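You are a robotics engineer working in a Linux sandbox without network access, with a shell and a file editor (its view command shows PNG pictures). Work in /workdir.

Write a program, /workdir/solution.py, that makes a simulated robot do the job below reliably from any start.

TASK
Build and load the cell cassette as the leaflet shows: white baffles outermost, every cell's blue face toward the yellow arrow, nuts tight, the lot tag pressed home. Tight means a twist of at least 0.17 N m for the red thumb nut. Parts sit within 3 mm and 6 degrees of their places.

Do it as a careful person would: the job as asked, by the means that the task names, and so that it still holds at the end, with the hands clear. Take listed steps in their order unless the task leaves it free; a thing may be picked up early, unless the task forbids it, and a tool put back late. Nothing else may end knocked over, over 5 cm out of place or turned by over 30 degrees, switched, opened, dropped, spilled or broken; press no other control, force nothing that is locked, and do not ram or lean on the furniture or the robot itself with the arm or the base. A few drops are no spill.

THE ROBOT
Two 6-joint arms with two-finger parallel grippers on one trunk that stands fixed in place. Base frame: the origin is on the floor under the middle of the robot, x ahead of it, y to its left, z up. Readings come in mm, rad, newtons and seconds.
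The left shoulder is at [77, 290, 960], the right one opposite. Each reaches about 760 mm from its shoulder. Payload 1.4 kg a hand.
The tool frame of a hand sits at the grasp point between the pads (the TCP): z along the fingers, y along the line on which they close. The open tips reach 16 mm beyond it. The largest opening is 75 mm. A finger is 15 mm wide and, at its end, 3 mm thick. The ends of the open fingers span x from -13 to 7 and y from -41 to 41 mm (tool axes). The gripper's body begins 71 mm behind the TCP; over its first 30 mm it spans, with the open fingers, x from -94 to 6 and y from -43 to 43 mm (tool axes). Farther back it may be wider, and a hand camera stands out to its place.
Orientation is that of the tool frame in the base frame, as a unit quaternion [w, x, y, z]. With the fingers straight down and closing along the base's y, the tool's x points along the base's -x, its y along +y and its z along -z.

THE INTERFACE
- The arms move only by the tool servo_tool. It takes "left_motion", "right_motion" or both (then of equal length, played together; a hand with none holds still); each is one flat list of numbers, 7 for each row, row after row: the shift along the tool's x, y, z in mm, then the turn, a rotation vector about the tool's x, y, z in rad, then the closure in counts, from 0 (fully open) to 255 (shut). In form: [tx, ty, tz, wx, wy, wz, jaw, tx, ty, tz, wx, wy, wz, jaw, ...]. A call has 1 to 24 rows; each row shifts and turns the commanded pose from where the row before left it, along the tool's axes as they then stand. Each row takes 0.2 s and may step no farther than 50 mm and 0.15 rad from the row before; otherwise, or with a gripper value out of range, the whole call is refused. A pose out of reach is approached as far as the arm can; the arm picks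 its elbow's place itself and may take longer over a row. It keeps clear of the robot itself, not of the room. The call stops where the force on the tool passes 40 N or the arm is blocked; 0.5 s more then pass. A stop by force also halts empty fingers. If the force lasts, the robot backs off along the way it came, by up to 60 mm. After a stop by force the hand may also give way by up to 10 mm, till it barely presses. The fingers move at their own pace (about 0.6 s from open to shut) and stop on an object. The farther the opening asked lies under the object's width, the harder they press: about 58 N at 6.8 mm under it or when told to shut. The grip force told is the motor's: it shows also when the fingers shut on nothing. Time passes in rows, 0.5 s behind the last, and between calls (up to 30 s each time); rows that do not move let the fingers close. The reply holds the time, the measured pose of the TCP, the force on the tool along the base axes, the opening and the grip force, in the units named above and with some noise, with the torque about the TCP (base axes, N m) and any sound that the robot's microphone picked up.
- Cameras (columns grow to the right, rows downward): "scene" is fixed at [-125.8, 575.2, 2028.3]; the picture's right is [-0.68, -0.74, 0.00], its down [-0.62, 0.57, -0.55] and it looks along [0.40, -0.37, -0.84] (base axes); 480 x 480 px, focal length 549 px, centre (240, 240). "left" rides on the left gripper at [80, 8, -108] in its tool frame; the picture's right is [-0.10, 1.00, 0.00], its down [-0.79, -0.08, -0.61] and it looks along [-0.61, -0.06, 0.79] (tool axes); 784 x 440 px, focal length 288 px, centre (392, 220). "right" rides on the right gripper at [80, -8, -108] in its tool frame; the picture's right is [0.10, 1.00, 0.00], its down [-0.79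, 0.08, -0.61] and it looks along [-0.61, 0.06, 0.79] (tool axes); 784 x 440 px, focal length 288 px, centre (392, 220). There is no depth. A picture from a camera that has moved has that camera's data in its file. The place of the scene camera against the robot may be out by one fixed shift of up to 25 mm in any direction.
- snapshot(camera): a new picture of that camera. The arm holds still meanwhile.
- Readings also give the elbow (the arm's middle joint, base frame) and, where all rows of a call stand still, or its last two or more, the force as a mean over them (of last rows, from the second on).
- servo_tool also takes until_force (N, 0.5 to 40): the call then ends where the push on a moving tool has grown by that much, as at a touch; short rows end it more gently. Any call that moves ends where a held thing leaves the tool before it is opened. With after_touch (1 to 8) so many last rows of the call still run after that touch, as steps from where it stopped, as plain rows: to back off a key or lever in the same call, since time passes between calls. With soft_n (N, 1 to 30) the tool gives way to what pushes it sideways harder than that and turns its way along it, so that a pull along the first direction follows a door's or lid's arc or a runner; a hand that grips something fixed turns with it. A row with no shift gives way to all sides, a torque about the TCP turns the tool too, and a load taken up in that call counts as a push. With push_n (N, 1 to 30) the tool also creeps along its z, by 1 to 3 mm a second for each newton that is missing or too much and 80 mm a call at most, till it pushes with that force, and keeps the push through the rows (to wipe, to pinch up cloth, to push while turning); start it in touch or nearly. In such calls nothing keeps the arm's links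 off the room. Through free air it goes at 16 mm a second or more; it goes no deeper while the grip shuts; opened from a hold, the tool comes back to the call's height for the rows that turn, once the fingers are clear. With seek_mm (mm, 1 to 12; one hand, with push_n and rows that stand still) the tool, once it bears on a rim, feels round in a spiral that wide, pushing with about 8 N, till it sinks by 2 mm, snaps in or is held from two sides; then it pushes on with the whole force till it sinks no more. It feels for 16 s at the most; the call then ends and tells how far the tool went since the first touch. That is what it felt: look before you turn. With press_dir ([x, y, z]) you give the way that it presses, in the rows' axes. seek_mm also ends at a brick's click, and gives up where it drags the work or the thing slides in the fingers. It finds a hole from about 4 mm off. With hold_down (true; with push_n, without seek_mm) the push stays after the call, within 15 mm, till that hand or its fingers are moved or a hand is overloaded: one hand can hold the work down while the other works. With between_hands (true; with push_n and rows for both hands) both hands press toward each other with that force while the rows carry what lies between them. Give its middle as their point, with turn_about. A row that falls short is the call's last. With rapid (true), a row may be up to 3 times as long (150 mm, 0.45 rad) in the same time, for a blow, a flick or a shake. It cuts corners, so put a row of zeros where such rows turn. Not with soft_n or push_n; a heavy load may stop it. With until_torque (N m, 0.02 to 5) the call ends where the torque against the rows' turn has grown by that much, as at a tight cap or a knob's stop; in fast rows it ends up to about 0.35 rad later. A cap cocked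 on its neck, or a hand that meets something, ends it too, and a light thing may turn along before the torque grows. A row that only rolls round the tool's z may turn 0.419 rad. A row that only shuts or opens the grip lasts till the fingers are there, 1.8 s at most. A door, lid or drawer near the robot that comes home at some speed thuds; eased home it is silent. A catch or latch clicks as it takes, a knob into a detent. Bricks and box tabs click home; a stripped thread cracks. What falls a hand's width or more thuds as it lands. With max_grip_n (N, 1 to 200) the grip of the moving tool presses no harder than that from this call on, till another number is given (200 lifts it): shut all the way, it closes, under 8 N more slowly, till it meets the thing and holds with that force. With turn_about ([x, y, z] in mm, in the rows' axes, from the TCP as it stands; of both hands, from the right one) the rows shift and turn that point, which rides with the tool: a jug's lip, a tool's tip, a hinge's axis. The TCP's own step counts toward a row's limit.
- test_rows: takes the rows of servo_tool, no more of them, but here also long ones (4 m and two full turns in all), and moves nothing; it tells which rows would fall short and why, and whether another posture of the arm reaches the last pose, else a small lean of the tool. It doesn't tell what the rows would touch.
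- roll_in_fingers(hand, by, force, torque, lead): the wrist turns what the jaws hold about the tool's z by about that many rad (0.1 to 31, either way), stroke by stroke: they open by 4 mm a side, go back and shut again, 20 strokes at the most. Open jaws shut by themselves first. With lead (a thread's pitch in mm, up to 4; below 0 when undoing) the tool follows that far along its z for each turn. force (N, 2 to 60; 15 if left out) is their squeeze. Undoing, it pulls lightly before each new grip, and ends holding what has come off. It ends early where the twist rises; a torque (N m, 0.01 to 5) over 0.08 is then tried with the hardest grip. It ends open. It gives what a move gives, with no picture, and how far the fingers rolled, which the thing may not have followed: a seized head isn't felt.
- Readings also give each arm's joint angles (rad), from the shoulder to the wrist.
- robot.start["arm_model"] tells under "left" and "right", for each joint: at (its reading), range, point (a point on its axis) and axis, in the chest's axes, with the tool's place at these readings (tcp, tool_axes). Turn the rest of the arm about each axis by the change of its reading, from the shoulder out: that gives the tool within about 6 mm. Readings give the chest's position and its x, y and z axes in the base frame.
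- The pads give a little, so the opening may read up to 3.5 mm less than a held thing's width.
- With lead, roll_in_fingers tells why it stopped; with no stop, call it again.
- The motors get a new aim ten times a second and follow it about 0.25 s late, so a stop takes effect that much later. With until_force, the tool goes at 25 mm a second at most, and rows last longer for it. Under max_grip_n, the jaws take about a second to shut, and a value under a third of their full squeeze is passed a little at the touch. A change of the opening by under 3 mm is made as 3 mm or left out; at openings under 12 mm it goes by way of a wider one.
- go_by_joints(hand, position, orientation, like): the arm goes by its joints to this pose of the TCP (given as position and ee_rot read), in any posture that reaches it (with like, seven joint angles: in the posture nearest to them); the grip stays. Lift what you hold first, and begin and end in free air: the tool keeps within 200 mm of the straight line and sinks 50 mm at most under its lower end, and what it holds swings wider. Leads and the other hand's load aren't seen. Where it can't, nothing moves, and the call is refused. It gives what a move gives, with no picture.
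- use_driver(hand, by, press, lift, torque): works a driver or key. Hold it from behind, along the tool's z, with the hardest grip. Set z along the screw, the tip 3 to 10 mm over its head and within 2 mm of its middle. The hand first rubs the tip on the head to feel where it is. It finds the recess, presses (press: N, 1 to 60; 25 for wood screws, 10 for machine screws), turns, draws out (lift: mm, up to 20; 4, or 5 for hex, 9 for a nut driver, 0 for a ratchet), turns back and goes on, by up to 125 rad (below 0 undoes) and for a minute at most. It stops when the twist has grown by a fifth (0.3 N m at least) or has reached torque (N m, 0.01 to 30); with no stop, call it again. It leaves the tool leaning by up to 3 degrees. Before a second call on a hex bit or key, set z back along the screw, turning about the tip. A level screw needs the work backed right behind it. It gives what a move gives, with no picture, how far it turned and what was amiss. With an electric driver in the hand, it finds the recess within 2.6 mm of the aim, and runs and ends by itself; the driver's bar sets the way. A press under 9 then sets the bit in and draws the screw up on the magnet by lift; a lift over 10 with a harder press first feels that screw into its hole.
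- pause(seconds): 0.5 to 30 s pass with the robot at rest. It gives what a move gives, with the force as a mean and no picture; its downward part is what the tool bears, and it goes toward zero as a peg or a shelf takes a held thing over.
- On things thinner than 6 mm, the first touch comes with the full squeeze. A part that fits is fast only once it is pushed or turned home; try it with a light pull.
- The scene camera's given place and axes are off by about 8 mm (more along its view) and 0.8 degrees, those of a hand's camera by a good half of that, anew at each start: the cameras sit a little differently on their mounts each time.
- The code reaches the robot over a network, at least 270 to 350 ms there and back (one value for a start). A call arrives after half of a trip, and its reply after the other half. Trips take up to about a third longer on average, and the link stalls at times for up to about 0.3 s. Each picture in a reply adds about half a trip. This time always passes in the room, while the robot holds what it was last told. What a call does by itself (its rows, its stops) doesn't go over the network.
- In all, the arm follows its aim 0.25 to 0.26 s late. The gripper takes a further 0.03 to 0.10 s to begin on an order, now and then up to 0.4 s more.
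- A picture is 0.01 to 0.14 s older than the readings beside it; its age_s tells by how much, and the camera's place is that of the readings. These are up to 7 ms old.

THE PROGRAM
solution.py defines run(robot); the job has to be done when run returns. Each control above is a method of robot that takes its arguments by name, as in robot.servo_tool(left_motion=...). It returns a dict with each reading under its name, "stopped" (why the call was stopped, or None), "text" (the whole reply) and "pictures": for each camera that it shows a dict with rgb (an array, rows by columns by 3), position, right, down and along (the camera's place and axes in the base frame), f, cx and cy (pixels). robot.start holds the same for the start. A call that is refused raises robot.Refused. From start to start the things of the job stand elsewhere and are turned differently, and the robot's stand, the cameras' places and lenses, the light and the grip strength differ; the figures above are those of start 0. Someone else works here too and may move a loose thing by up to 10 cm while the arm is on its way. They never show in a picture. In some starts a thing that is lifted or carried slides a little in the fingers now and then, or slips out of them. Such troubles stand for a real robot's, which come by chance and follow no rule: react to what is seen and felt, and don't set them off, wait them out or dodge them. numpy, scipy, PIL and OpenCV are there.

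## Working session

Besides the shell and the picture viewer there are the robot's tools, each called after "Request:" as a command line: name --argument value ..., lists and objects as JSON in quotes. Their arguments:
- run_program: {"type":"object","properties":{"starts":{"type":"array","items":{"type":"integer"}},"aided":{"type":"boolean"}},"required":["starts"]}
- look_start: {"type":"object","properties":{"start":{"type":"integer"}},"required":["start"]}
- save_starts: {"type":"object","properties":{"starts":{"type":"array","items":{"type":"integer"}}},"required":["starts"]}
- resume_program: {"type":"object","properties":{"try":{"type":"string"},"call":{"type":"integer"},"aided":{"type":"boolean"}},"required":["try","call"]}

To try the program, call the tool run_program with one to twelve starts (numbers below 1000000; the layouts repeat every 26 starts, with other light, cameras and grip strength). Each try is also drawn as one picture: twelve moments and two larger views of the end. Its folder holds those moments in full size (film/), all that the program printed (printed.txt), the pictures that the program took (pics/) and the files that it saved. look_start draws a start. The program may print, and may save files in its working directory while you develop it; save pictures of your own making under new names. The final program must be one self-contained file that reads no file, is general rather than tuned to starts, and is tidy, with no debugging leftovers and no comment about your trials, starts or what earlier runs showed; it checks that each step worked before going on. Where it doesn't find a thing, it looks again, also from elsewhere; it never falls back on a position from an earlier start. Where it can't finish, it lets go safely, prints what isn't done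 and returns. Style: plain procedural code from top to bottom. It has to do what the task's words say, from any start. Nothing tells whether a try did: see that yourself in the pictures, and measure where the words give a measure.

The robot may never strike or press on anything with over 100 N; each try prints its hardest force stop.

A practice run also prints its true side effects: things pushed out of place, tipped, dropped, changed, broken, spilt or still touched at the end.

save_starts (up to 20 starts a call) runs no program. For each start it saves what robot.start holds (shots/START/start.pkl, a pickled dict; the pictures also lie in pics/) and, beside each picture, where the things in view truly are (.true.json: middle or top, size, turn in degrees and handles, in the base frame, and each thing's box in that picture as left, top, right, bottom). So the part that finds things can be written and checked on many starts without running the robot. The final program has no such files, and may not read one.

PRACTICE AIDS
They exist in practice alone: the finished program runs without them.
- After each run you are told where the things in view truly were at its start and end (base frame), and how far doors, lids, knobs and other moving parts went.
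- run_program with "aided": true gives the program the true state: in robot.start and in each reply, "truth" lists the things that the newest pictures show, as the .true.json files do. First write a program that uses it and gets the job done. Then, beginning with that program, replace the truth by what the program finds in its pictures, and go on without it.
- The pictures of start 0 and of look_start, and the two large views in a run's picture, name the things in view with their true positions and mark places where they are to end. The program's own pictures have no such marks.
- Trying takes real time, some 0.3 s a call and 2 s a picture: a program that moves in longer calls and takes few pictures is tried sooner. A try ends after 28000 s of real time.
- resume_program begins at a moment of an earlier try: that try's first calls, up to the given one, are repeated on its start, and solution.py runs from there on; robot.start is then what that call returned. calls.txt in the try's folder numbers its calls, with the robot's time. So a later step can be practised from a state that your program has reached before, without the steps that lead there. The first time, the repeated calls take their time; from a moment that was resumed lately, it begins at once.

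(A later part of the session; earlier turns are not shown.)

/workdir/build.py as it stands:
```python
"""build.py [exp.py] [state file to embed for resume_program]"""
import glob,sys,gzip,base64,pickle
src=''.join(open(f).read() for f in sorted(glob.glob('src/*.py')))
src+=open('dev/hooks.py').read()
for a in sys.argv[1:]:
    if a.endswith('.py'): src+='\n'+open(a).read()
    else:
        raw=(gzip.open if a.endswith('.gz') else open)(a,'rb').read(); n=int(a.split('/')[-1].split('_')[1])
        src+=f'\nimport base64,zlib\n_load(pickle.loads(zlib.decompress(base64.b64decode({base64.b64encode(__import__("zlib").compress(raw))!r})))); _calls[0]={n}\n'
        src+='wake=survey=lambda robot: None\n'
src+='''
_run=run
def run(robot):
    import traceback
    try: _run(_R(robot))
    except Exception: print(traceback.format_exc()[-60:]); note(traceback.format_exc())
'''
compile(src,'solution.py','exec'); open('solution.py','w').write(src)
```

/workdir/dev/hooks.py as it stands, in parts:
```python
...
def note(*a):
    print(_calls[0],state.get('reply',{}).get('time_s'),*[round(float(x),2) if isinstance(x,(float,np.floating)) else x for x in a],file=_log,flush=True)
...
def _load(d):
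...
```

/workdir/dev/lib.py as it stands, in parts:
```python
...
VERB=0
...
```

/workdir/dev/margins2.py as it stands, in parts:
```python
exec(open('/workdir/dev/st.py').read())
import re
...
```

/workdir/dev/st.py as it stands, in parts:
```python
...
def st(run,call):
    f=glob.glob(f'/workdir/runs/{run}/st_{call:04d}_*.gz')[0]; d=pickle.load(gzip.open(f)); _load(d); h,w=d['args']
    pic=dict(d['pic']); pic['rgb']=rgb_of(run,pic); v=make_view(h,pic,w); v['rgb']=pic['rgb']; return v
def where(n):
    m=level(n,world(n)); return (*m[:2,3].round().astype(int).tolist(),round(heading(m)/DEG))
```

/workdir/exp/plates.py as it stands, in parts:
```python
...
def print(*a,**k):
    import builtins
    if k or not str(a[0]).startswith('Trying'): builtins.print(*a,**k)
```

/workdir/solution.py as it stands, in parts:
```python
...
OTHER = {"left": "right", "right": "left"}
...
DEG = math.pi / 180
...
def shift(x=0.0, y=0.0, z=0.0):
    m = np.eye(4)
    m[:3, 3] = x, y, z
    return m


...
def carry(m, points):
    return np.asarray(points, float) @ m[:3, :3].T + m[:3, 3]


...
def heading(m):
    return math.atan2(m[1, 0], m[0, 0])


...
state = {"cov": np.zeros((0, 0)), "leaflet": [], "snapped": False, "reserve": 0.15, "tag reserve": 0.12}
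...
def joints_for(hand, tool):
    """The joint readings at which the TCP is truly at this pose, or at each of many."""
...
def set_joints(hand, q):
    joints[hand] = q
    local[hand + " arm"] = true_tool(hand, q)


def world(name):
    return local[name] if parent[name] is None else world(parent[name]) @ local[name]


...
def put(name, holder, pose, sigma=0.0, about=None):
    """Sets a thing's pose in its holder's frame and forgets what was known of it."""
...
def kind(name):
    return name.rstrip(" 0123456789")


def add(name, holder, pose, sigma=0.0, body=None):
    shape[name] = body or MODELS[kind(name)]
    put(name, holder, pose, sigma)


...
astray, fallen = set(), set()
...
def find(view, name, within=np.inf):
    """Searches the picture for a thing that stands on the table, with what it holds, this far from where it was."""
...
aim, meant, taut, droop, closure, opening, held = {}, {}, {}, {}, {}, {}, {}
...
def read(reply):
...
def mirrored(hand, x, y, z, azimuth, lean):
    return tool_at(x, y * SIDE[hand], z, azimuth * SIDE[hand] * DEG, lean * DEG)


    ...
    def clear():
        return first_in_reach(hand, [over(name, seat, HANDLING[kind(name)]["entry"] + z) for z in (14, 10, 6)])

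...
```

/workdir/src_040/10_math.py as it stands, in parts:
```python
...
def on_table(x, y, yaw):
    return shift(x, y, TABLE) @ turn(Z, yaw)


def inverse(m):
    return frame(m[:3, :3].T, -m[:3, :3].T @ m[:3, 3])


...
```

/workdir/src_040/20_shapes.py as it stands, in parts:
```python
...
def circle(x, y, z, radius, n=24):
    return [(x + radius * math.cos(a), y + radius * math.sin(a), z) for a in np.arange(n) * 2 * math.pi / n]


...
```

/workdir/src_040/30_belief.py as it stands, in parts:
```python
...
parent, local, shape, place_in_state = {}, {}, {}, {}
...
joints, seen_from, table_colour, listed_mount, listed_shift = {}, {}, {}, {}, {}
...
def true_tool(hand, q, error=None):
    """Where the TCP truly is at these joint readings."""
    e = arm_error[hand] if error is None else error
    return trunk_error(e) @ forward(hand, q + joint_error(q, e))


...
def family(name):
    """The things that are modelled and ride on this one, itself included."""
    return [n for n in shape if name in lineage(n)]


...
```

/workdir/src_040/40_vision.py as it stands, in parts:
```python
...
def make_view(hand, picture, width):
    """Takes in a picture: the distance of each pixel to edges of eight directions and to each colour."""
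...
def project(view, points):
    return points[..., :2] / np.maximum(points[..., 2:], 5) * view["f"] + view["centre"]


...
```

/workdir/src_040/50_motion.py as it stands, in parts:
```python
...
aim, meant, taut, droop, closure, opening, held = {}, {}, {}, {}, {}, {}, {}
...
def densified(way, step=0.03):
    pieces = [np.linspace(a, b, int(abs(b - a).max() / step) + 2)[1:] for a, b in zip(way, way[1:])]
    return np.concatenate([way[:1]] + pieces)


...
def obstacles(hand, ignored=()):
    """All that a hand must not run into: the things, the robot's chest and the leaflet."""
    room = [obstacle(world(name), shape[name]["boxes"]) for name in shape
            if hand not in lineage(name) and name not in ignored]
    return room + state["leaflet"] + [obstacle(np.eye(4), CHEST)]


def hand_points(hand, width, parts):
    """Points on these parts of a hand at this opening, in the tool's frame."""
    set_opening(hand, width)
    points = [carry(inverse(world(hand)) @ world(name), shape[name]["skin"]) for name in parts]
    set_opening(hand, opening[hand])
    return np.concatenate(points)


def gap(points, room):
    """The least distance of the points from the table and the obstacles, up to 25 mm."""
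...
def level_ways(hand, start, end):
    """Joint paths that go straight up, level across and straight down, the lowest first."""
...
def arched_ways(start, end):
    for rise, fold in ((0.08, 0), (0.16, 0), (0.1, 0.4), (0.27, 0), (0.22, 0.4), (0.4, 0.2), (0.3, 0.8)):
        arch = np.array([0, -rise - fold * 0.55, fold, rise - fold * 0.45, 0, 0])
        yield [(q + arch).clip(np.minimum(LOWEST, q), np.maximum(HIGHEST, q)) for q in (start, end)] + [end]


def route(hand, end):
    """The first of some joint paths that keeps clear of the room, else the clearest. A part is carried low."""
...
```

View /workdir/v/a.png

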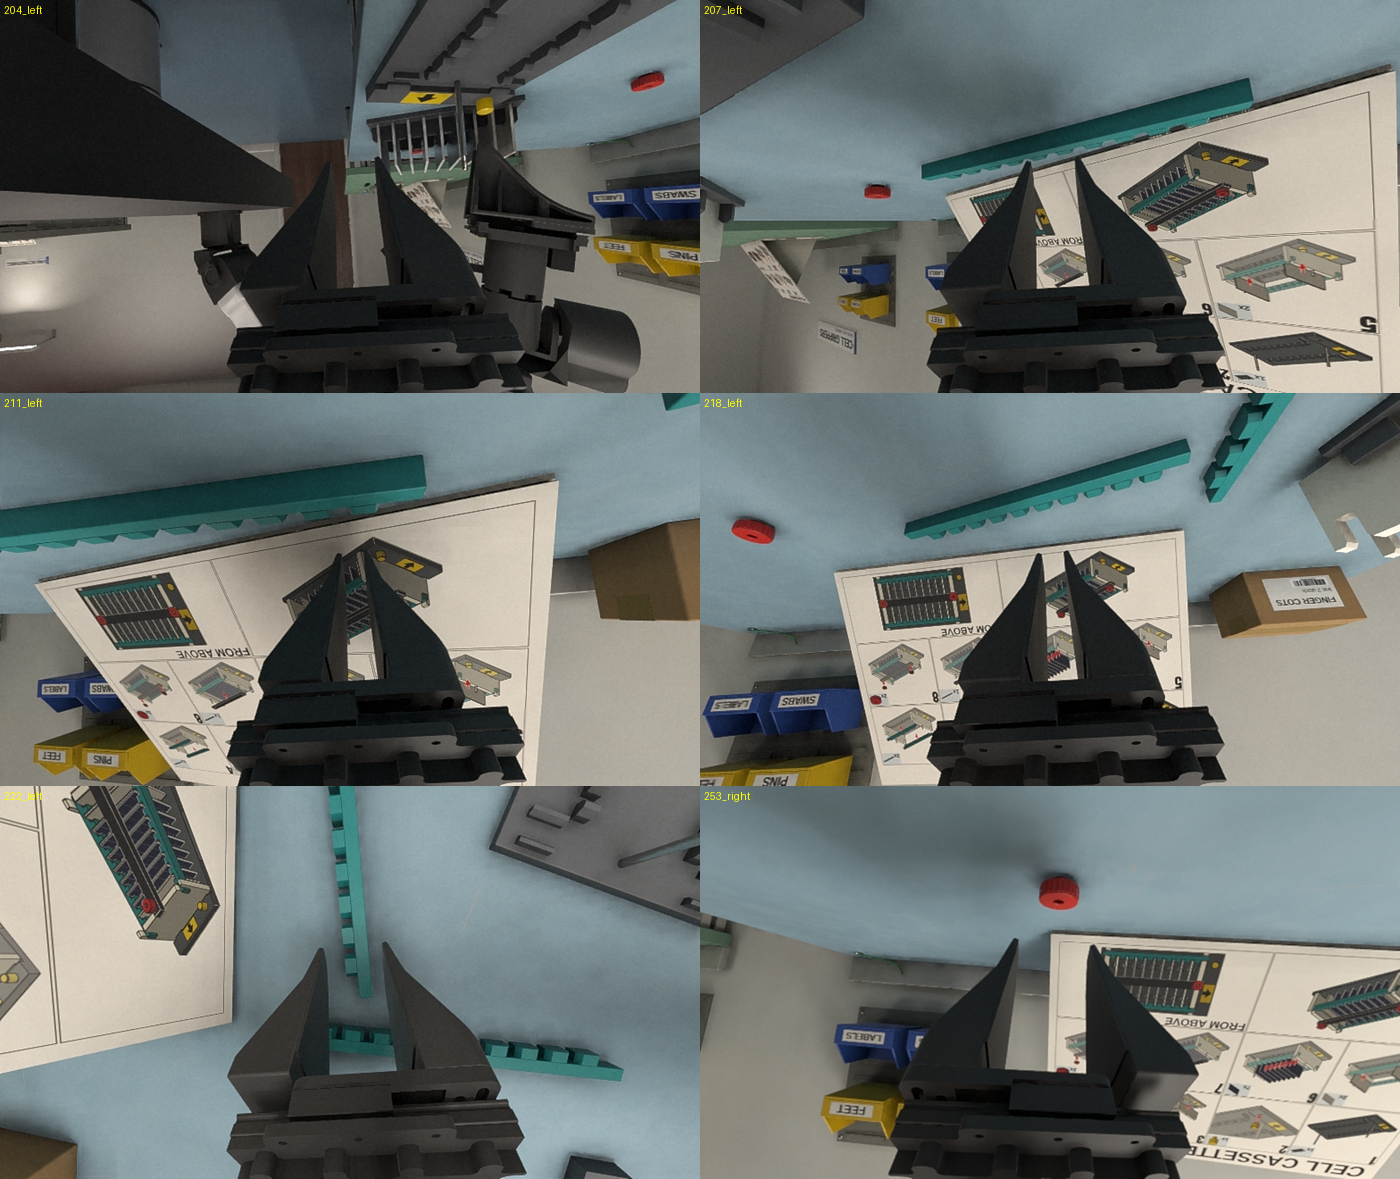

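```bash
cd /workdir && cp solution.py clean_040.py && sed -n 1,8p dev/hooks.py && mkdir -p exp && cat > exp/cap190.py <<'EOF'
CAP=720
_tr0=trace
def trace(view,label=''):
    _tr0(view,label)
    if 'tb' in state and 'base' in shape: note('   BASE true',state['tb']['centre'][:2],state['tb']['yaw'],'believed',carry(world('base'),(-13,0,0))[:2],heading(world('base'))/DEG,'base' in astray)
EOF
python build.py exp/cap190.py
```

```text
# DEV
import pickle, time, os
_t0=time.time(); _last=[0]; CAP=3900; STEPCAP=700
_log=open('log.txt','w'); _n=[0]; _calls=[0]
np.set_printoptions(precision=2,suppress=True,linewidth=200)
def note(*a):
```

Request:
run_program --starts '[190]' --aided true

```text
start 190: the program ran to its end; ended at 725 s after 286 calls; force stops 0; side effects: cs end0 is still touched; picture: runs/041_start190/film.png
truly, at the start (base frame, mm): cassette base middle [487.0, 18.0, 790.0], turned 89.0 degrees; end plate middle [581.0, 435.0, 781.0], turned -108.0 degrees; side comb middle [656.0, 98.0, 747.0], turned -99.0 degrees; end plate middle [564.0, 384.0, 781.0], turned -108.0 degrees; side comb middle [526.0, 275.0, 747.0], turned -177.0 degrees; baffle plate middle [499.0, -239.0, 780.0], turned -74.0 degrees; half-cut solar cell middle [351.0, -282.0, 780.0], turned -74.0 degrees; half-cut solar cell middle [372.0, -276.0, 780.0], turned -74.0 degrees; half-cut solar cell middle [393.0, -270.0, 780.0], turned -74.0 degrees; half-cut solar cell middle [414.0, -264.0, 780.0], turned -74.0 degrees; half-cut solar cell middle [435.0, -258.0, 780.0], turned -74.0 degrees; half-cut solar cell middle [456.0, -251.0, 780.0], turned -74.0 degrees; half-cut solar cell middle [478.0, -245.0, 780.0], turned -74.0 degrees; baffle plate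 middle [520.0, -233.0, 780.0], turned -74.0 degrees; locking bar middle [335.0, 75.0, 745.0], turned -95.0 degrees; red thumb nut middle [636.0, -129.0, 747.0], turned -36.0 degrees
truly, at the end (base frame, mm): cassette base middle [411.0, 12.0, 790.0], turned 81.0 degrees; end plate middle [394.0, -90.0, 873.0], turned -99.0 degrees; side comb middle [617.0, 87.0, 747.0], turned -72.0 degrees; end plate middle [431.0, 138.0, 783.0], turned -99.0 degrees; side comb middle [526.0, 275.0, 747.0], turned -177.0 degrees; baffle plate middle [499.0, -239.0, 780.0], turned -74.0 degrees; half-cut solar cell middle [351.0, -282.0, 780.0], turned -74.0 degrees; half-cut solar cell middle [372.0, -276.0, 780.0], turned -74.0 degrees; half-cut solar cell middle [393.0, -270.0, 780.0], turned -74.0 degrees; half-cut solar cell middle [414.0, -264.0, 780.0], turned -74.0 degrees; half-cut solar cell middle [435.0, -258.0, 780.0], turned -74.0 degrees; half-cut solar cell middle [456.0, -251.0, 780.0], turned -74.0 degrees; half-cut solar cell middle [478.0, -245.0, 780.0], turned -74.0 degrees; baffle plate middle [520.0, -233.0, 780.0], turned -74.0 degrees; locking bar middle [431.0, 527.0, 745.0], turned 0.0 degrees; red thumb nut middle [323.0, 256.0, 747.0], turned 47.0 degrees
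          ^^^^^^^^^^^^^^^^^^^^^^^^^^^^
SystemError: dev cap
```

```bash
cd /workdir && cp clean_040.py solution.py && export OMP_NUM_THREADS=1 OPENBLAS_NUM_THREADS=1; W=150 ./lg.sh 041_start190 | grep -E "RAKE|STOPOVER|DRAGGED|TROUBLE|BASE" | awk '!/BASE/ || NR%6==0' | cut -c1-140; grep -n "def make_view" -A28 src/40_vision.py; cat > /tmp/b190.py <<'EOF'
exec(open('/workdir/dev/st.py').read()); VERB=0
import glob
f=sorted(glob.glob('/workdir/runs/041_start190/cp_*.pkl'))[-1]
for n,w in (('108_left',24),('186_right',30),('203_right',30),('204_left',30),('222_left',32),('225_left',32),('229_left',17),('236_left',17),('286_left',11),('467_left',11)):
    _load(pickle.load(open(f,'rb')))
    for p in list(shape):
        if kind(p)=='end plate': put(p,None,shift(3000))
    held.clear()
    h=n.split('_')[1]; P='/workdir/runs/040_start190/pics/'+n
    pic={k:np.array(v) for k,v in json.load(open(P+'.json')).items()}; pic['rgb']=cv2.imread(P+'.png')[...,::-1].copy()
    set_joints(OTHER[h],joints_for(OTHER[h],mirrored(OTHER[h],330,460,970,0,5)))
    v=make_view(h,pic,w); astray.add('base')
    ok=find(v,'base'); print(n,ok,carry(world('base'),(-13,0,0))[:2].round(),round(heading(world('base'))/DEG,1),flush=True)
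EOF
timeout 500 python /tmp/b190.py
```

```text
20 64.4 BASE true [487.0, 18.0] 89.0 believed [484.82 15.65] 88.76 False
22 82.5 STOPOVER bar left [436.78 525.86] 0
27 103.6 BASE true [487.0, 18.0] 89.0 believed [484.46 15.56] 88.75 False
45 140.4 STOPOVER nut 1 right [464.37 -417.56] 0
47 159.9 BASE true [487.0, 18.0] 89.0 believed [485.77 16.43] 88.82 False
73 215.6 BASE true [487.0, 18.0] 89.0 believed [485.79 15.68] 88.78 False
88 239.4 DRAGGED base [0.89 0.95 0.03 0.01 0.02 0.39] [-1.13 0.89 -0.35 -0.03 0.09 -0.02]
90 247.1 STOPOVER tag right [379.59 -418.06] 0
98 270.4 BASE true [412.0, 12.0] 81.0 believed [411.21 11.3 ] 80.37 False
124 329.9 BASE true [412.0, 12.0] 81.0 believed [411.56 11.37] 80.32 False
144 382.7 BASE true [412.0, 12.0] 81.0 believed [411.02 12.02] 80.33 False
162 424.1 BASE true [412.0, 12.0] 81.0 believed [411.32 11.93] 80.32 False
187 473.3 BASE true [411.0, 12.0] 81.0 believed [411.26 12.02] 80.27 False
190 491.0 RAKE comb 1 None left [697.79 176.15 757.85] [0.72 -0.09 -0.69] [616.32 152.98] [628.09 69.05]
200 516.3 RAKED comb 1 False [632.14 84.72]
200 516.3 RAKE comb 1 None left [647.33 171.1 757.85] [0.72 0.03 -0.69] [597.44 168.9 ] [619.55 87.27]
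210 541.6 RAKED comb 1 False [617.35 83.81]
210 541.6 STOPOVER nut 2 right [324.43 256.82] 0
216 561.4 BASE true [411.0, 12.0] 81.0 believed [411.44 11.78] 80.25 False
245 632.0 BASE true [411.0, 12.0] 81.0 believed [411.41 11.38] 80.06 False
272 688.9 BASE true [411.0, 12.0] 81.0 believed [411.27 11.37] 80.19 False
37:def make_view(hand, picture, width):
38-    """Takes in a picture: the distance of each pixel to edges of eight directions and to each colour."""
39-    image = cv2.GaussianBlur(picture["rgb"].astype(np.float32), (0, 0), 0.7)
40-    view = {"hand": hand, "image": image, "width": width, "f": picture["f"], "anchored": False,
41-            "centre": np.array([picture["cx"], picture["cy"]]) - 0.5,
42-            "joints": backward(hand, camera_pose(hand, picture) @ inverse(listed_mount[hand]))}
43-    stand_at(view)
44-    if hand not in table_colour:
45-        learn_table_colour(view)
46-    view["floor"] = 0.35 * float(table_colour[hand].mean())
47-    scale = (1 / (cv2.blur(image.mean(2), (5, 5)) + view["floor"]))[..., None] / 4
48-    gx, gy = cv2.Sobel(image, cv2.CV_32F, 1, 0) * scale, cv2.Sobel(image, cv2.CV_32F, 0, 1) * scale
49-    view["faint"] = max(0.03, 3 * float(np.median(np.sqrt((gx ** 2 + gy ** 2).sum(2)))))
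50-    edges = cv2.Canny((gx * 4000).astype(np.int16), (gy * 4000).astype(np.int16),
51-                      2400 * view["faint"], 4000 * view["faint"], L2gradient=True) > 0
52-    angle = np.arctan2(2 * (gx * gy).sum(2), (gx ** 2 - gy ** 2).sum(2))[edges]
53-    maps = []
54-    for k in range(8):
55-        alike = edges.copy()
56-        alike[edges] = abs(wrap(angle - k * math.pi / 4)) < 0.75
57-        maps.append(distances(alike))
58-    view["maps"] = np.array(maps + [distances(mask) for mask in colour_masks(view)])
59-    return view
60-
61-
62-def stand_at(view):
63-    """Puts the arm where it took the picture. Its unmodelled error fades as the posture changes."""
64-    hand = view["hand"]
65-    kept = math.exp(-norm(view["joints"] - seen_from.get(hand, 9)) / 0.6)
108_left False [411.  11.] 80.2
186_right True [417.   0.] 77.7
203_right True [416.   2.] 78.0
204_left False [411.  11.] 80.2
222_left False [411.  11.] 80.2
225_left False [411.  11.] 80.2
229_left False [411.  11.] 80.2
236_left False [411.  11.] 80.2
286_left False [411.  11.] 80.2
467_left False [411.  11.] 80.2
```

```bash
cd /workdir && export OMP_NUM_THREADS=1 OPENBLAS_NUM_THREADS=1; cat > /tmp/b190.py <<'EOF'
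exec(open('/workdir/dev/st.py').read()); VERB=0
f=sorted(glob.glob('/workdir/runs/041_start190/cp_*.pkl'))[-1]
ims=[]
for n,w in (('108_left',24),('207_left',30),('222_left',32),('236_left',17),('286_left',11),('467_left',11)):
    _load(pickle.load(open(f,'rb')))
    h=n.split('_')[1]; P='/workdir/runs/040_start190/pics/'+n
    pic={k:np.array(v) for k,v in json.load(open(P+'.json')).items()}; pic['rgb']=cv2.imread(P+'.png')[...,::-1].copy()
    v=make_view(h,pic,w); im=pic['rgb'][...,::-1].copy()
    B=on_table(416,2,78*DEG)@shift(13)
    for pose,name,col in ((B,'base',(0,0,255)),(world('block'),'block',(0,255,0)),(world('comb 2'),'comb 2',(0,255,0))):
        pts=carry(inverse(world(h+' eye'))@pose,shape[name]['at']); pts=pts[pts[:,2]>20]
        for u,vv in project(v,pts): cv2.circle(im,(int(u),int(vv)),1,col,-1)
    cv2.putText(im,n,(4,14),0,0.5,(0,255,255),1); ims.append(cv2.resize(im,(700,393),interpolation=cv2.INTER_AREA))
cv2.imwrite('/workdir/v/a.png',np.vstack([np.hstack(ims[i:i+2]) for i in (0,2,4)]))
EOF
timeout 500 python /tmp/b190.py
```

```text
(no output)
```

View /workdir/v/a.png

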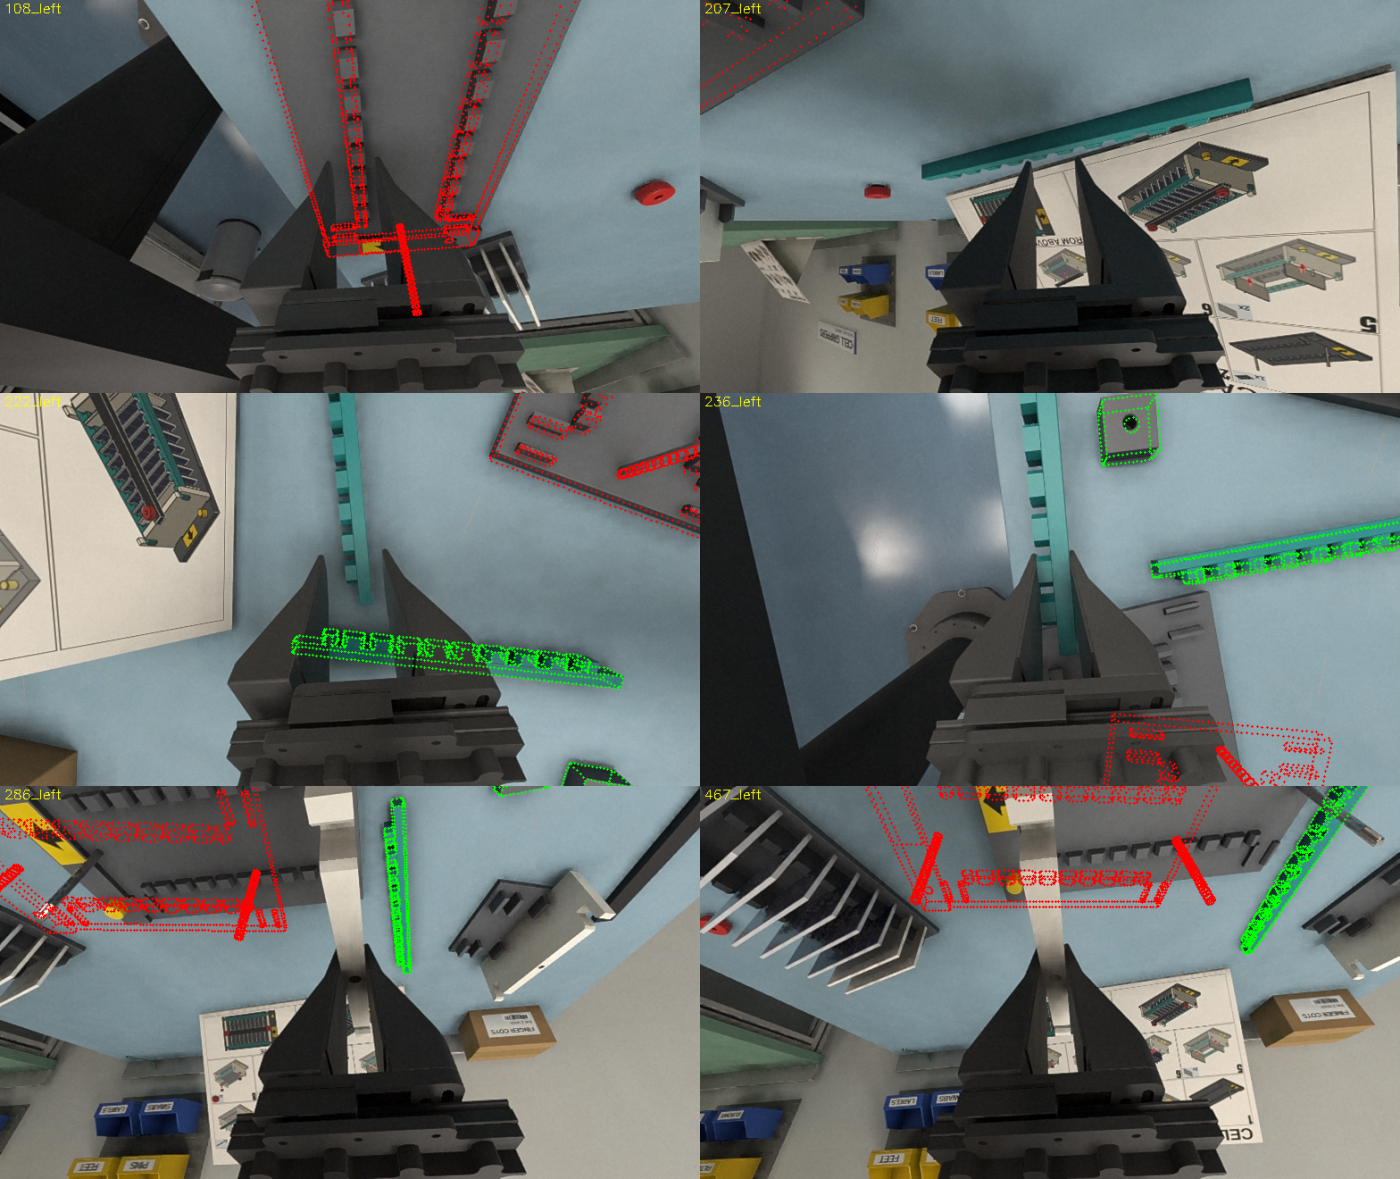

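```bash
cd /workdir && python - <<'EOF'
import glob
num=lambda f:int(f.split('/')[-1].split('_')[0])
fs=[f.split('/')[-1][:-5] for f in sorted(glob.glob('/workdir/runs/040_start190/pics/*t.json'),key=num) if num(f)>0]
calls=[l.split() for l in open('/workdir/runs/040_start190/calls.txt')]
snaps=[c for c in calls if c[3]=='snapshot']; print(len(fs),len(snaps))
m={c[0]:f for c,f in zip(snaps,fs)}
last=0
for c in calls:
    t=float(c[1])
    if 200<=int(c[0])<=262: print(c[0],c[1],round(t-last,1),m.get(c[0],''),end=' | ')
    last=t
EOF
echo; grep -h -c "SOUGHT base True" runs/03[789]_*/log.txt | tr '\n' ' '; grep -H "TROUBLE base\|TROUBLE rack\|passed its limit" runs/03[3-9]_*/log.txt | cut -c1-150 | head -30
```

```text
307 307
200 508.5 0.4 236_left | 201 510.8 2.3  | 202 514.1 3.3  | 203 522.3 8.2  | 204 526.3 4.0  | 205 526.7 0.4 242_left | 206 529.8 3.1  | 207 532.5 2.7  | 208 534.6 2.1  | 209 535.6 1.0  | 210 537.5 1.9  | 211 538.5 1.0  | 212 540.0 1.5  | 213 542.3 2.3  | 214 542.6 0.3 251_left | 215 552.9 10.3  | 216 553.2 0.3 253_right | 217 555.4 2.2  | 218 557.9 2.5  | 219 560.3 2.4  | 220 560.7 0.4 258_right | 221 563.1 2.4  | 222 564.6 1.5  | 223 566.7 2.1  | 224 567.0 0.3 262_right | 225 573.5 6.5  | 226 573.8 0.3 264_right | 227 579.0 5.2  | 228 581.1 2.1  | 229 582.2 1.1  | 230 583.7 1.5  | 231 584.7 1.0  | 232 586.2 1.5  | 233 588.5 2.3  | 234 588.8 0.3 273_right | 235 601.9 13.1  | 236 604.0 2.1  | 237 604.4 0.4 276_left | 238 606.9 2.5  | 239 609.4 2.5  | 240 609.8 0.4 279_left | 241 612.9 3.1  | 242 614.4 1.5  | 243 616.5 2.1  | 244 616.8 0.3 284_left | 245 621.9 5.1  | 246 622.2 0.3 286_left | 247 629.0 6.8  | 248 629.4 0.4 288_right | 249 633.0 3.6  | 250 635.4 2.4  | 251 637.9 2.5  | 252 638.2 0.3 292_left | 253 641.5 3.3  | 254 641.8 0.3 294_left |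 255 644.6 2.8  | 256 646.5 1.9  | 257 648.4 1.9  | 258 650.2 1.8  | 259 652.1 1.9  | 260 654.1 2.0  | 261 656.0 1.9  | 262 657.7 1.7  | 
0 0 0 0 0 0 0 0 0 0 0 0 0 0 0 0 0 0 0 0 0 0 0 0 0 0 0 0 0 0 0 0 0 0 0 0 runs/033_start98/log.txt:749 2018.4 TEXT servo_tool stopped in row 24 (right hand): the force on the tool passed its limit at 40 N (the readings are f
runs/033_start98/log.txt:749 2024.5 TROUBLE stopped in row 24 (right hand): the force on the tool passed its limit at 40 N (the readings are from afte
runs/038_start140/log.txt:115 277.2 TEXT servo_tool heard: snap | stopped in row 4 (right hand): the force on the tool passed its limit at 40 N (the r
```

```bash
cd /workdir && export OMP_NUM_THREADS=1 OPENBLAS_NUM_THREADS=1; grep -h " route " runs/03[789]_*/log.txt | awk '{n++; if($6<-0.5)a++; if($6<-5)b++; if($6<-10)c++; if($6<-15)d++} END{print n,a,b,c,d}'; grep -H " route " runs/03[789]_*/log.txt | awk '$6<-8' | head -20; cat > /tmp/r190.py <<'EOF'
exec(open('/workdir/dev/st.py').read()); VERB=1
f=sorted(glob.glob('/workdir/runs/041_start190/cp_*.pkl'))[0]
def at(n,w):
    h=n.split('_')[1]; P='/workdir/runs/040_start190/pics/'+n
    pic={k:np.array(v) for k,v in json.load(open(P+'.json')).items()}; pic['rgb']=cv2.imread(P+'.png')[...,::-1].copy()
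    return make_view(h,pic,w)
_load(pickle.load(open(f,'rb')))
put('base',None,on_table(416,2,78*DEG)@shift(13)); put('bar',None,on_table(430,560,0)); put('tag',None,shift(3000))
set_joints('right',joints_for('right',mirrored('right',330,460,970,0,5)))
v=at('222_left',32); astray.add('comb 1'); print(find(v,'comb 1'),where('comb 1')); astray.discard('comb 1'); C=world('comb 1')
v=at('236_left',17); qe=joints['left'].copy(); print('end tool',world('left')[:3,3].round(),qe.round(2))
v=at('229_left',17); qs=joints['left'].copy(); print('start tool',world('left')[:3,3].round(),qs.round(2))
put('comb 1','left',inverse(world('left'))@shift(z=22)@C); held['left']='comb 1'; opening['left']=17
hand='left'; room=obstacles(hand); points=hand_points(hand,17,family(hand))
print('points',len(points),'comb pts',len(shape['comb 1']['skin']))
for way in itertools.chain([[qe]],level_ways(hand,qs,qe),arched_ways(qs,qe)):
    Q=densified(np.array([qs]+way),0.05); F=densified(np.array([qs]+way),0.01)
    g=[gap(carry(true_tool(hand,q),points),room) for q in Q]; gf=[gap(carry(true_tool(hand,q),points),room) for q in F]
    print(len(way),len(Q),'min gap',round(min(g),1),'fine',round(min(gf),1),'top',round(max(true_tool(hand,q)[2,3] for q in Q)),'max joint step',abs(np.diff(np.array([qs]+way),axis=0)).max().round(2))
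w=route(hand,qe); print(len(w))
for q in densified(np.array([qs]+w),0.15): T=true_tool(hand,q); print(T[:3,3].round(), q.round(2), round(gap(carry(T,points),room),1))
EOF
timeout 500 python /tmp/r190.py 2>&1 | grep -v "^ *fit\|tooth" | cut -c1-150
```

```text
828 62 26 12 6
runs/037_start130/log.txt:257 580.4 route right 3 -8.23 934.76
runs/037_start132/log.txt:677 1429.7 route right 1 -18.0 904.46
runs/037_start135/log.txt:605 1360.5 route right 1 -16.76 975.38
runs/037_start136/log.txt:22 81.4 route left 1 -18.0 816.74
runs/037_start137/log.txt:920 2198.2 route right 1 -13.85 976.57
runs/037_start137/log.txt:940 2244.8 route right 1 -8.3 950.22
runs/037_start138/log.txt:298 709.3 route right 1 -8.9 977.91
runs/038_start143/log.txt:440 1165.0 route right 3 -9.32 900.24
runs/038_start146/log.txt:708 1575.8 route left 1 -13.83 906.18
runs/038_start147/log.txt:635 1449.3 route right 1 -18.0 964.12
runs/038_start148/log.txt:710 1607.8 route left 1 -13.05 953.11
runs/038_start151/log.txt:301 664.5 route right 3 -11.72 936.09
runs/039_start152/log.txt:335 763.9 route right 3 -11.63 900.26
runs/039_start167/log.txt:325 734.1 route right 3 -8.9 968.43
runs/039_start167/log.txt:752 1634.0 route right 1 -13.34 909.71
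runs/039_start175/log.txt:236 489.7 route right 1 -18.0 972.83
runs/039_start175/log.txt:270 558.4 route right 1 -18.0 952.31
find comb 1 [632.61 120.44 747.  ] 0.91 0.5 0.95
find comb 1 [627.49 141.83 747.  ] 0.81 0.55 0.95
find comb 1 [617.16 184.58 747.  ] 0.76 0.57 0.95
find comb 1 [620.19 175.76 747.  ] 0.49 0.67 0.97
find comb 1 [612.02 205.95 747.  ] 0.72 0.6 0.92
find comb 1 [633.24 119.11 747.  ] 0.51 0.56 0.92
find comb 1 [629.44 137.89 747.  ] 0.48 0.6 0.95
True (633, 120, -76)
end tool [328. 279. 805.] [ 0.53  0.54  2.13  0.74  2.09 -1.04]
start tool [609. 195. 770.] [-0.02  1.29  0.79  0.97  1.08  1.79]
points 2520 comb pts 402
1 58 min gap -86.4 fine -86.4 top 805 max joint step 2.82
20 72 min gap -30.4 fine -30.4 top 805 max joint step 0.31
20 72 min gap -15.4 fine -15.4 top 820 max joint step 0.31
3 62 min gap -52.3 fine -52.4 top 829 max joint step 2.82
3 66 min gap -18.8 fine -18.9 top 852 max joint step 2.82
3 75 min gap -44.6 fine -44.6 top 827 max joint step 2.82
3 70 min gap 2.9 fine 2.5 top 903 max joint step 2.82
3 76 min gap -3.8 fine -3.8 top 882 max joint step 2.82
3 80 min gap 0.0 fine 0.0 top 963 max joint step 2.82
3 90 min gap -4.3 fine -4.4 top 909 max joint step 2.82
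route left 3 -15.13 902.81
3
[609. 195. 770.] [-0.02  1.29  0.79  0.97  1.08  1.79] 14.3
[603. 194. 837.] [-0.02  1.15  0.79  1.11  1.08  1.79] 25.0
[589. 194. 903.] [-0.02  1.02  0.79  1.24  1.08  1.79] 25.0
[570. 185. 897.] [0.01 0.98 0.86 1.23 1.13 1.64] 25.0
[551. 178. 891.] [0.04 0.94 0.93 1.22 1.19 1.49] 25.0
[530. 173. 885.] [0.07 0.9  1.   1.21 1.24 1.34] 25.0
[510. 170. 880.] [0.1  0.86 1.07 1.2  1.29 1.19] 25.0
[489. 170. 875.] [0.13 0.82 1.14 1.18 1.35 1.04] 15.3
[468. 172. 870.] [0.15 0.78 1.21 1.17 1.4  0.89] 2.9
[449. 176. 867.] [0.18 0.74 1.28 1.16 1.45 0.75] 17.3
[430. 182. 864.] [0.21 0.7  1.35 1.15 1.51 0.6 ] 25.0
[412. 190. 862.] [0.24 0.66 1.42 1.13 1.56 0.45] 25.0
[395. 199. 861.] [0.27 0.62 1.49 1.12 1.61 0.3 ] 25.0
[380. 209. 861.] [0.3  0.59 1.56 1.11 1.67 0.15] 20.7
[366. 220. 862.] [0.33 0.55 1.63 1.1  1.72 0.  ] 13.0
[354. 231. 863.] [ 0.36  0.51  1.71  1.08  1.77 -0.15] 13.0
[344. 242. 866.] [ 0.39  0.47  1.78  1.07  1.83 -0.29] 20.3
[335. 253. 869.] [ 0.41  0.43  1.85  1.06  1.88 -0.44] 25.0
[327. 263. 872.] [ 0.44  0.39  1.92  1.05  1.93 -0.59] 25.0
[321. 272. 876.] [ 0.47  0.35  1.99  1.03  1.99 -0.74] 25.0
[315. 281. 880.] [ 0.5   0.31  2.06  1.02  2.04 -0.89] 25.0
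[310. 288. 884.] [ 0.53  0.27  2.13  1.01  2.09 -1.04] 25.0
[321. 282. 845.] [ 0.53  0.4   2.13  0.87  2.09 -1.04] 25.0
[328. 279. 805.] [ 0.53  0.54  2.13  0.74  2.09 -1.04] 25.0
```

```bash
cd /workdir && export OMP_NUM_THREADS=1 OPENBLAS_NUM_THREADS=1; ls runs/037_start130 | grep -c st_; ls runs/038_start143 | grep -c st_;  for x in 039_start152:335 039_start167:325 039_start167:752 039_start175:236 039_start175:270 038_start147:635 037_start136:22 037_start132:677; do r=${x%:*}; c=${x#*:}; echo "== $x"; W=120 ./lg.sh $r $((c-6)) $((c+4)) | grep -v "tooth\|arrive" | tail -7; done; grep -n "^LOWEST\|^HIGHEST\|def leeway" -A8 src/10_math.py src/30_belief.py | cut -c1-170 | head -50
```

```text
0
0
== 039_start152:335
329 756.2 drag rack [-1.43 -0.87 -0.47] [-2.18 0.64 -67.9 ] [0.98 -0.35 -0.46]
330 757.8 drag rack [-0.47 -0.47 -0.57] [-2.44 0.48 -100.94] [0.17 -0.48 -0.21]
335 763.9 DRAGGED rack [2.27 2.83 0.02 -0.01 -0.04 1.66] [-0.25 3.98 -1.31 0. 0.33 1.38]
335 763.9 CHECKPOINT baffle 1 wall 1235 cpu 176
335 763.9 TRANSFER baffle 1 right [88. 0. 10.] [0.01 0.34 -0.94]
335 763.9 route right 3 -11.63 900.26
== 039_start167:325
319 720.2 down comb 1 [0.21 -1.4 -0.35 0.21 -1.23 -0.27] [0.6, -0.6, 3.4]
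324 727.2 IN SEAT comb 1 [0.13 -1.43 -0.55 0.13 -1.22 0.29] True
324 727.2 IN SEAT comb 1 [0.13 -1.43 -0.55 0.13 -1.22 0.29] True
324 727.2 CHECKPOINT comb 1 wall 1105 cpu 129
324 727.2 CHECKPOINT comb 1 wall 1105 cpu 129
324 727.2 TRANSFER comb 2 right [0. 66.5 54. ] [0.76 0.04 -0.64]
325 734.1 route right 3 -8.9 968.43
== 039_start167:752
747 1626.7 down bar [-0.78 0.1 0.34 -0.78 0.36 1.62] [-0.5, 0.8, 2.3]
752 1634.0 IN SEAT bar [0.08 -0.1 0.63 0.08 0.48 -0.22] True
752 1634.0 IN SEAT bar [0.08 -0.1 0.63 0.08 0.48 -0.22] True
752 1634.0 CHECKPOINT bar wall 2337 cpu 276
752 1634.0 CHECKPOINT bar wall 2337 cpu 276
752 1634.0 TRANSFER nut 2 right [114. 0. 86.] [0.17 -0.03 -0.98]
752 1634.0 route right 1 -13.34 909.71
== 039_start175:236
230 473.2 shut 11.7
232 475.0 in hand [-1.01 0.02 -1.83 0.44 -0.06 -0.25]
233 481.3 route left 20 0.0 930.71
236 489.7 route right 1 -18.0 972.83
238 494.8 side view end plate 2 351.96 True
240 499.4 hover end plate 2 [-0.62 0.67 94.49]
== 039_start175:270
264 548.6 at grasp comb 1 [2.73 -1.29 0.16 -0.08 0.57 -0.1 ] [-0.2, 0.5, 0.6]
265 550.0 at grasp comb 1 [1.29 -1.56 0.82 0.11 0.35 -0.26] [-0.2, -0.7, -0.1]
266 551.5 shut 17.2
268 553.3 in hand [-1.04 -0.02 -1.41 0.07 0.05 -0.23]
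268 553.3 route left 20 0.0 862.6
270 558.4 route right 1 -18.0 952.31
272 565.1 side view comb 1 333.94 True
== 038_start147:635
630 1433.3 in hand [1.39 0.04 0.89 -0.05 0.27 -0.12]
632 1442.3 route left 20 0.0 889.06
635 1449.3 route right 1 -18.0 964.12
637 1455.7 SOUGHT nut 2 False
637 1455.7 side view bar 410.66 True
== 037_start136:22
20 65.6 blue [0.93 0.7 0.63 0.7 0.75 0.84 0.89 0. 0. 0. 0. 0. 0. 0. 0. 0. 0. 0. ]
20 65.6 CHECKPOINT survey wall 231 cpu 43
22 81.4 SOUGHT tag True
22 81.4 STOPOVER tag left [312.62 79.77] 0
22 81.4 route left 1 -18.0 816.74
== 037_start132:677
672 1419.6 at grasp nut 1 [-1.27 -0.56 -0.62 -0.11 -0.07 -0.23] [0.2, 0.1, 0.3]
673 1421.0 shut 23.7
675 1423.0 in hand [1.58 0.07 0.06 -0.04 -0.31 0.01]
675 1423.0 route left 20 0.0 873.51
677 1429.7 route right 1 -18.0 904.46
679 1436.3 side view nut 1 403.65 True
src/10_math.py:107:LOWEST = np.array([-2.0, -1.3, 0.42, -1.38, 0.2, -1.92])
src/10_math.py:108:HIGHEST = np.array([2.4, 1.9, 2.8, 1.40, 2.94, 1.92])
src/10_math.py-109-
src/10_math.py-110-
src/10_math.py-111-def forward(hand, q):
src/10_math.py-112-    """The pose of the TCP as the robot reckons it from the six joints."""
src/10_math.py-113-    s = SIDE[hand]
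src/10_math.py-114-    return (shift(60, 300 * s, 960) @ turn(Z, -s * q[0]) @ shift(20) @ turn(Y, q[1]) @ shift(z=UPPER_ARM)
src/10_math.py-115-            @ turn(Y, q[2] - math.pi / 2) @ shift(245, 0, 60) @ turn(Y, q[3] - math.pi / 2) @ shift(z=-74)
src/10_math.py-116-            @ turn(X, s * (q[4] - math.pi / 2)) @ turn(Z, s * q[5]) @ DOWN @ shift(44, 0, 166.3))
--
src/10_math.py:140:def leeway(q):
src/10_math.py-141-    """How far the joints stay inside their working range. Of the reach, 100 mm count as 1 rad, less a reserve."""
src/10_math.py-142-    bend = q[..., 2] - FOREARM_BEND
src/10_math.py-143-    return np.minimum(np.minimum(q - LOWEST, HIGHEST - q).min(-1), 0.645 * bend * abs(bend) - state["reserve"])
```

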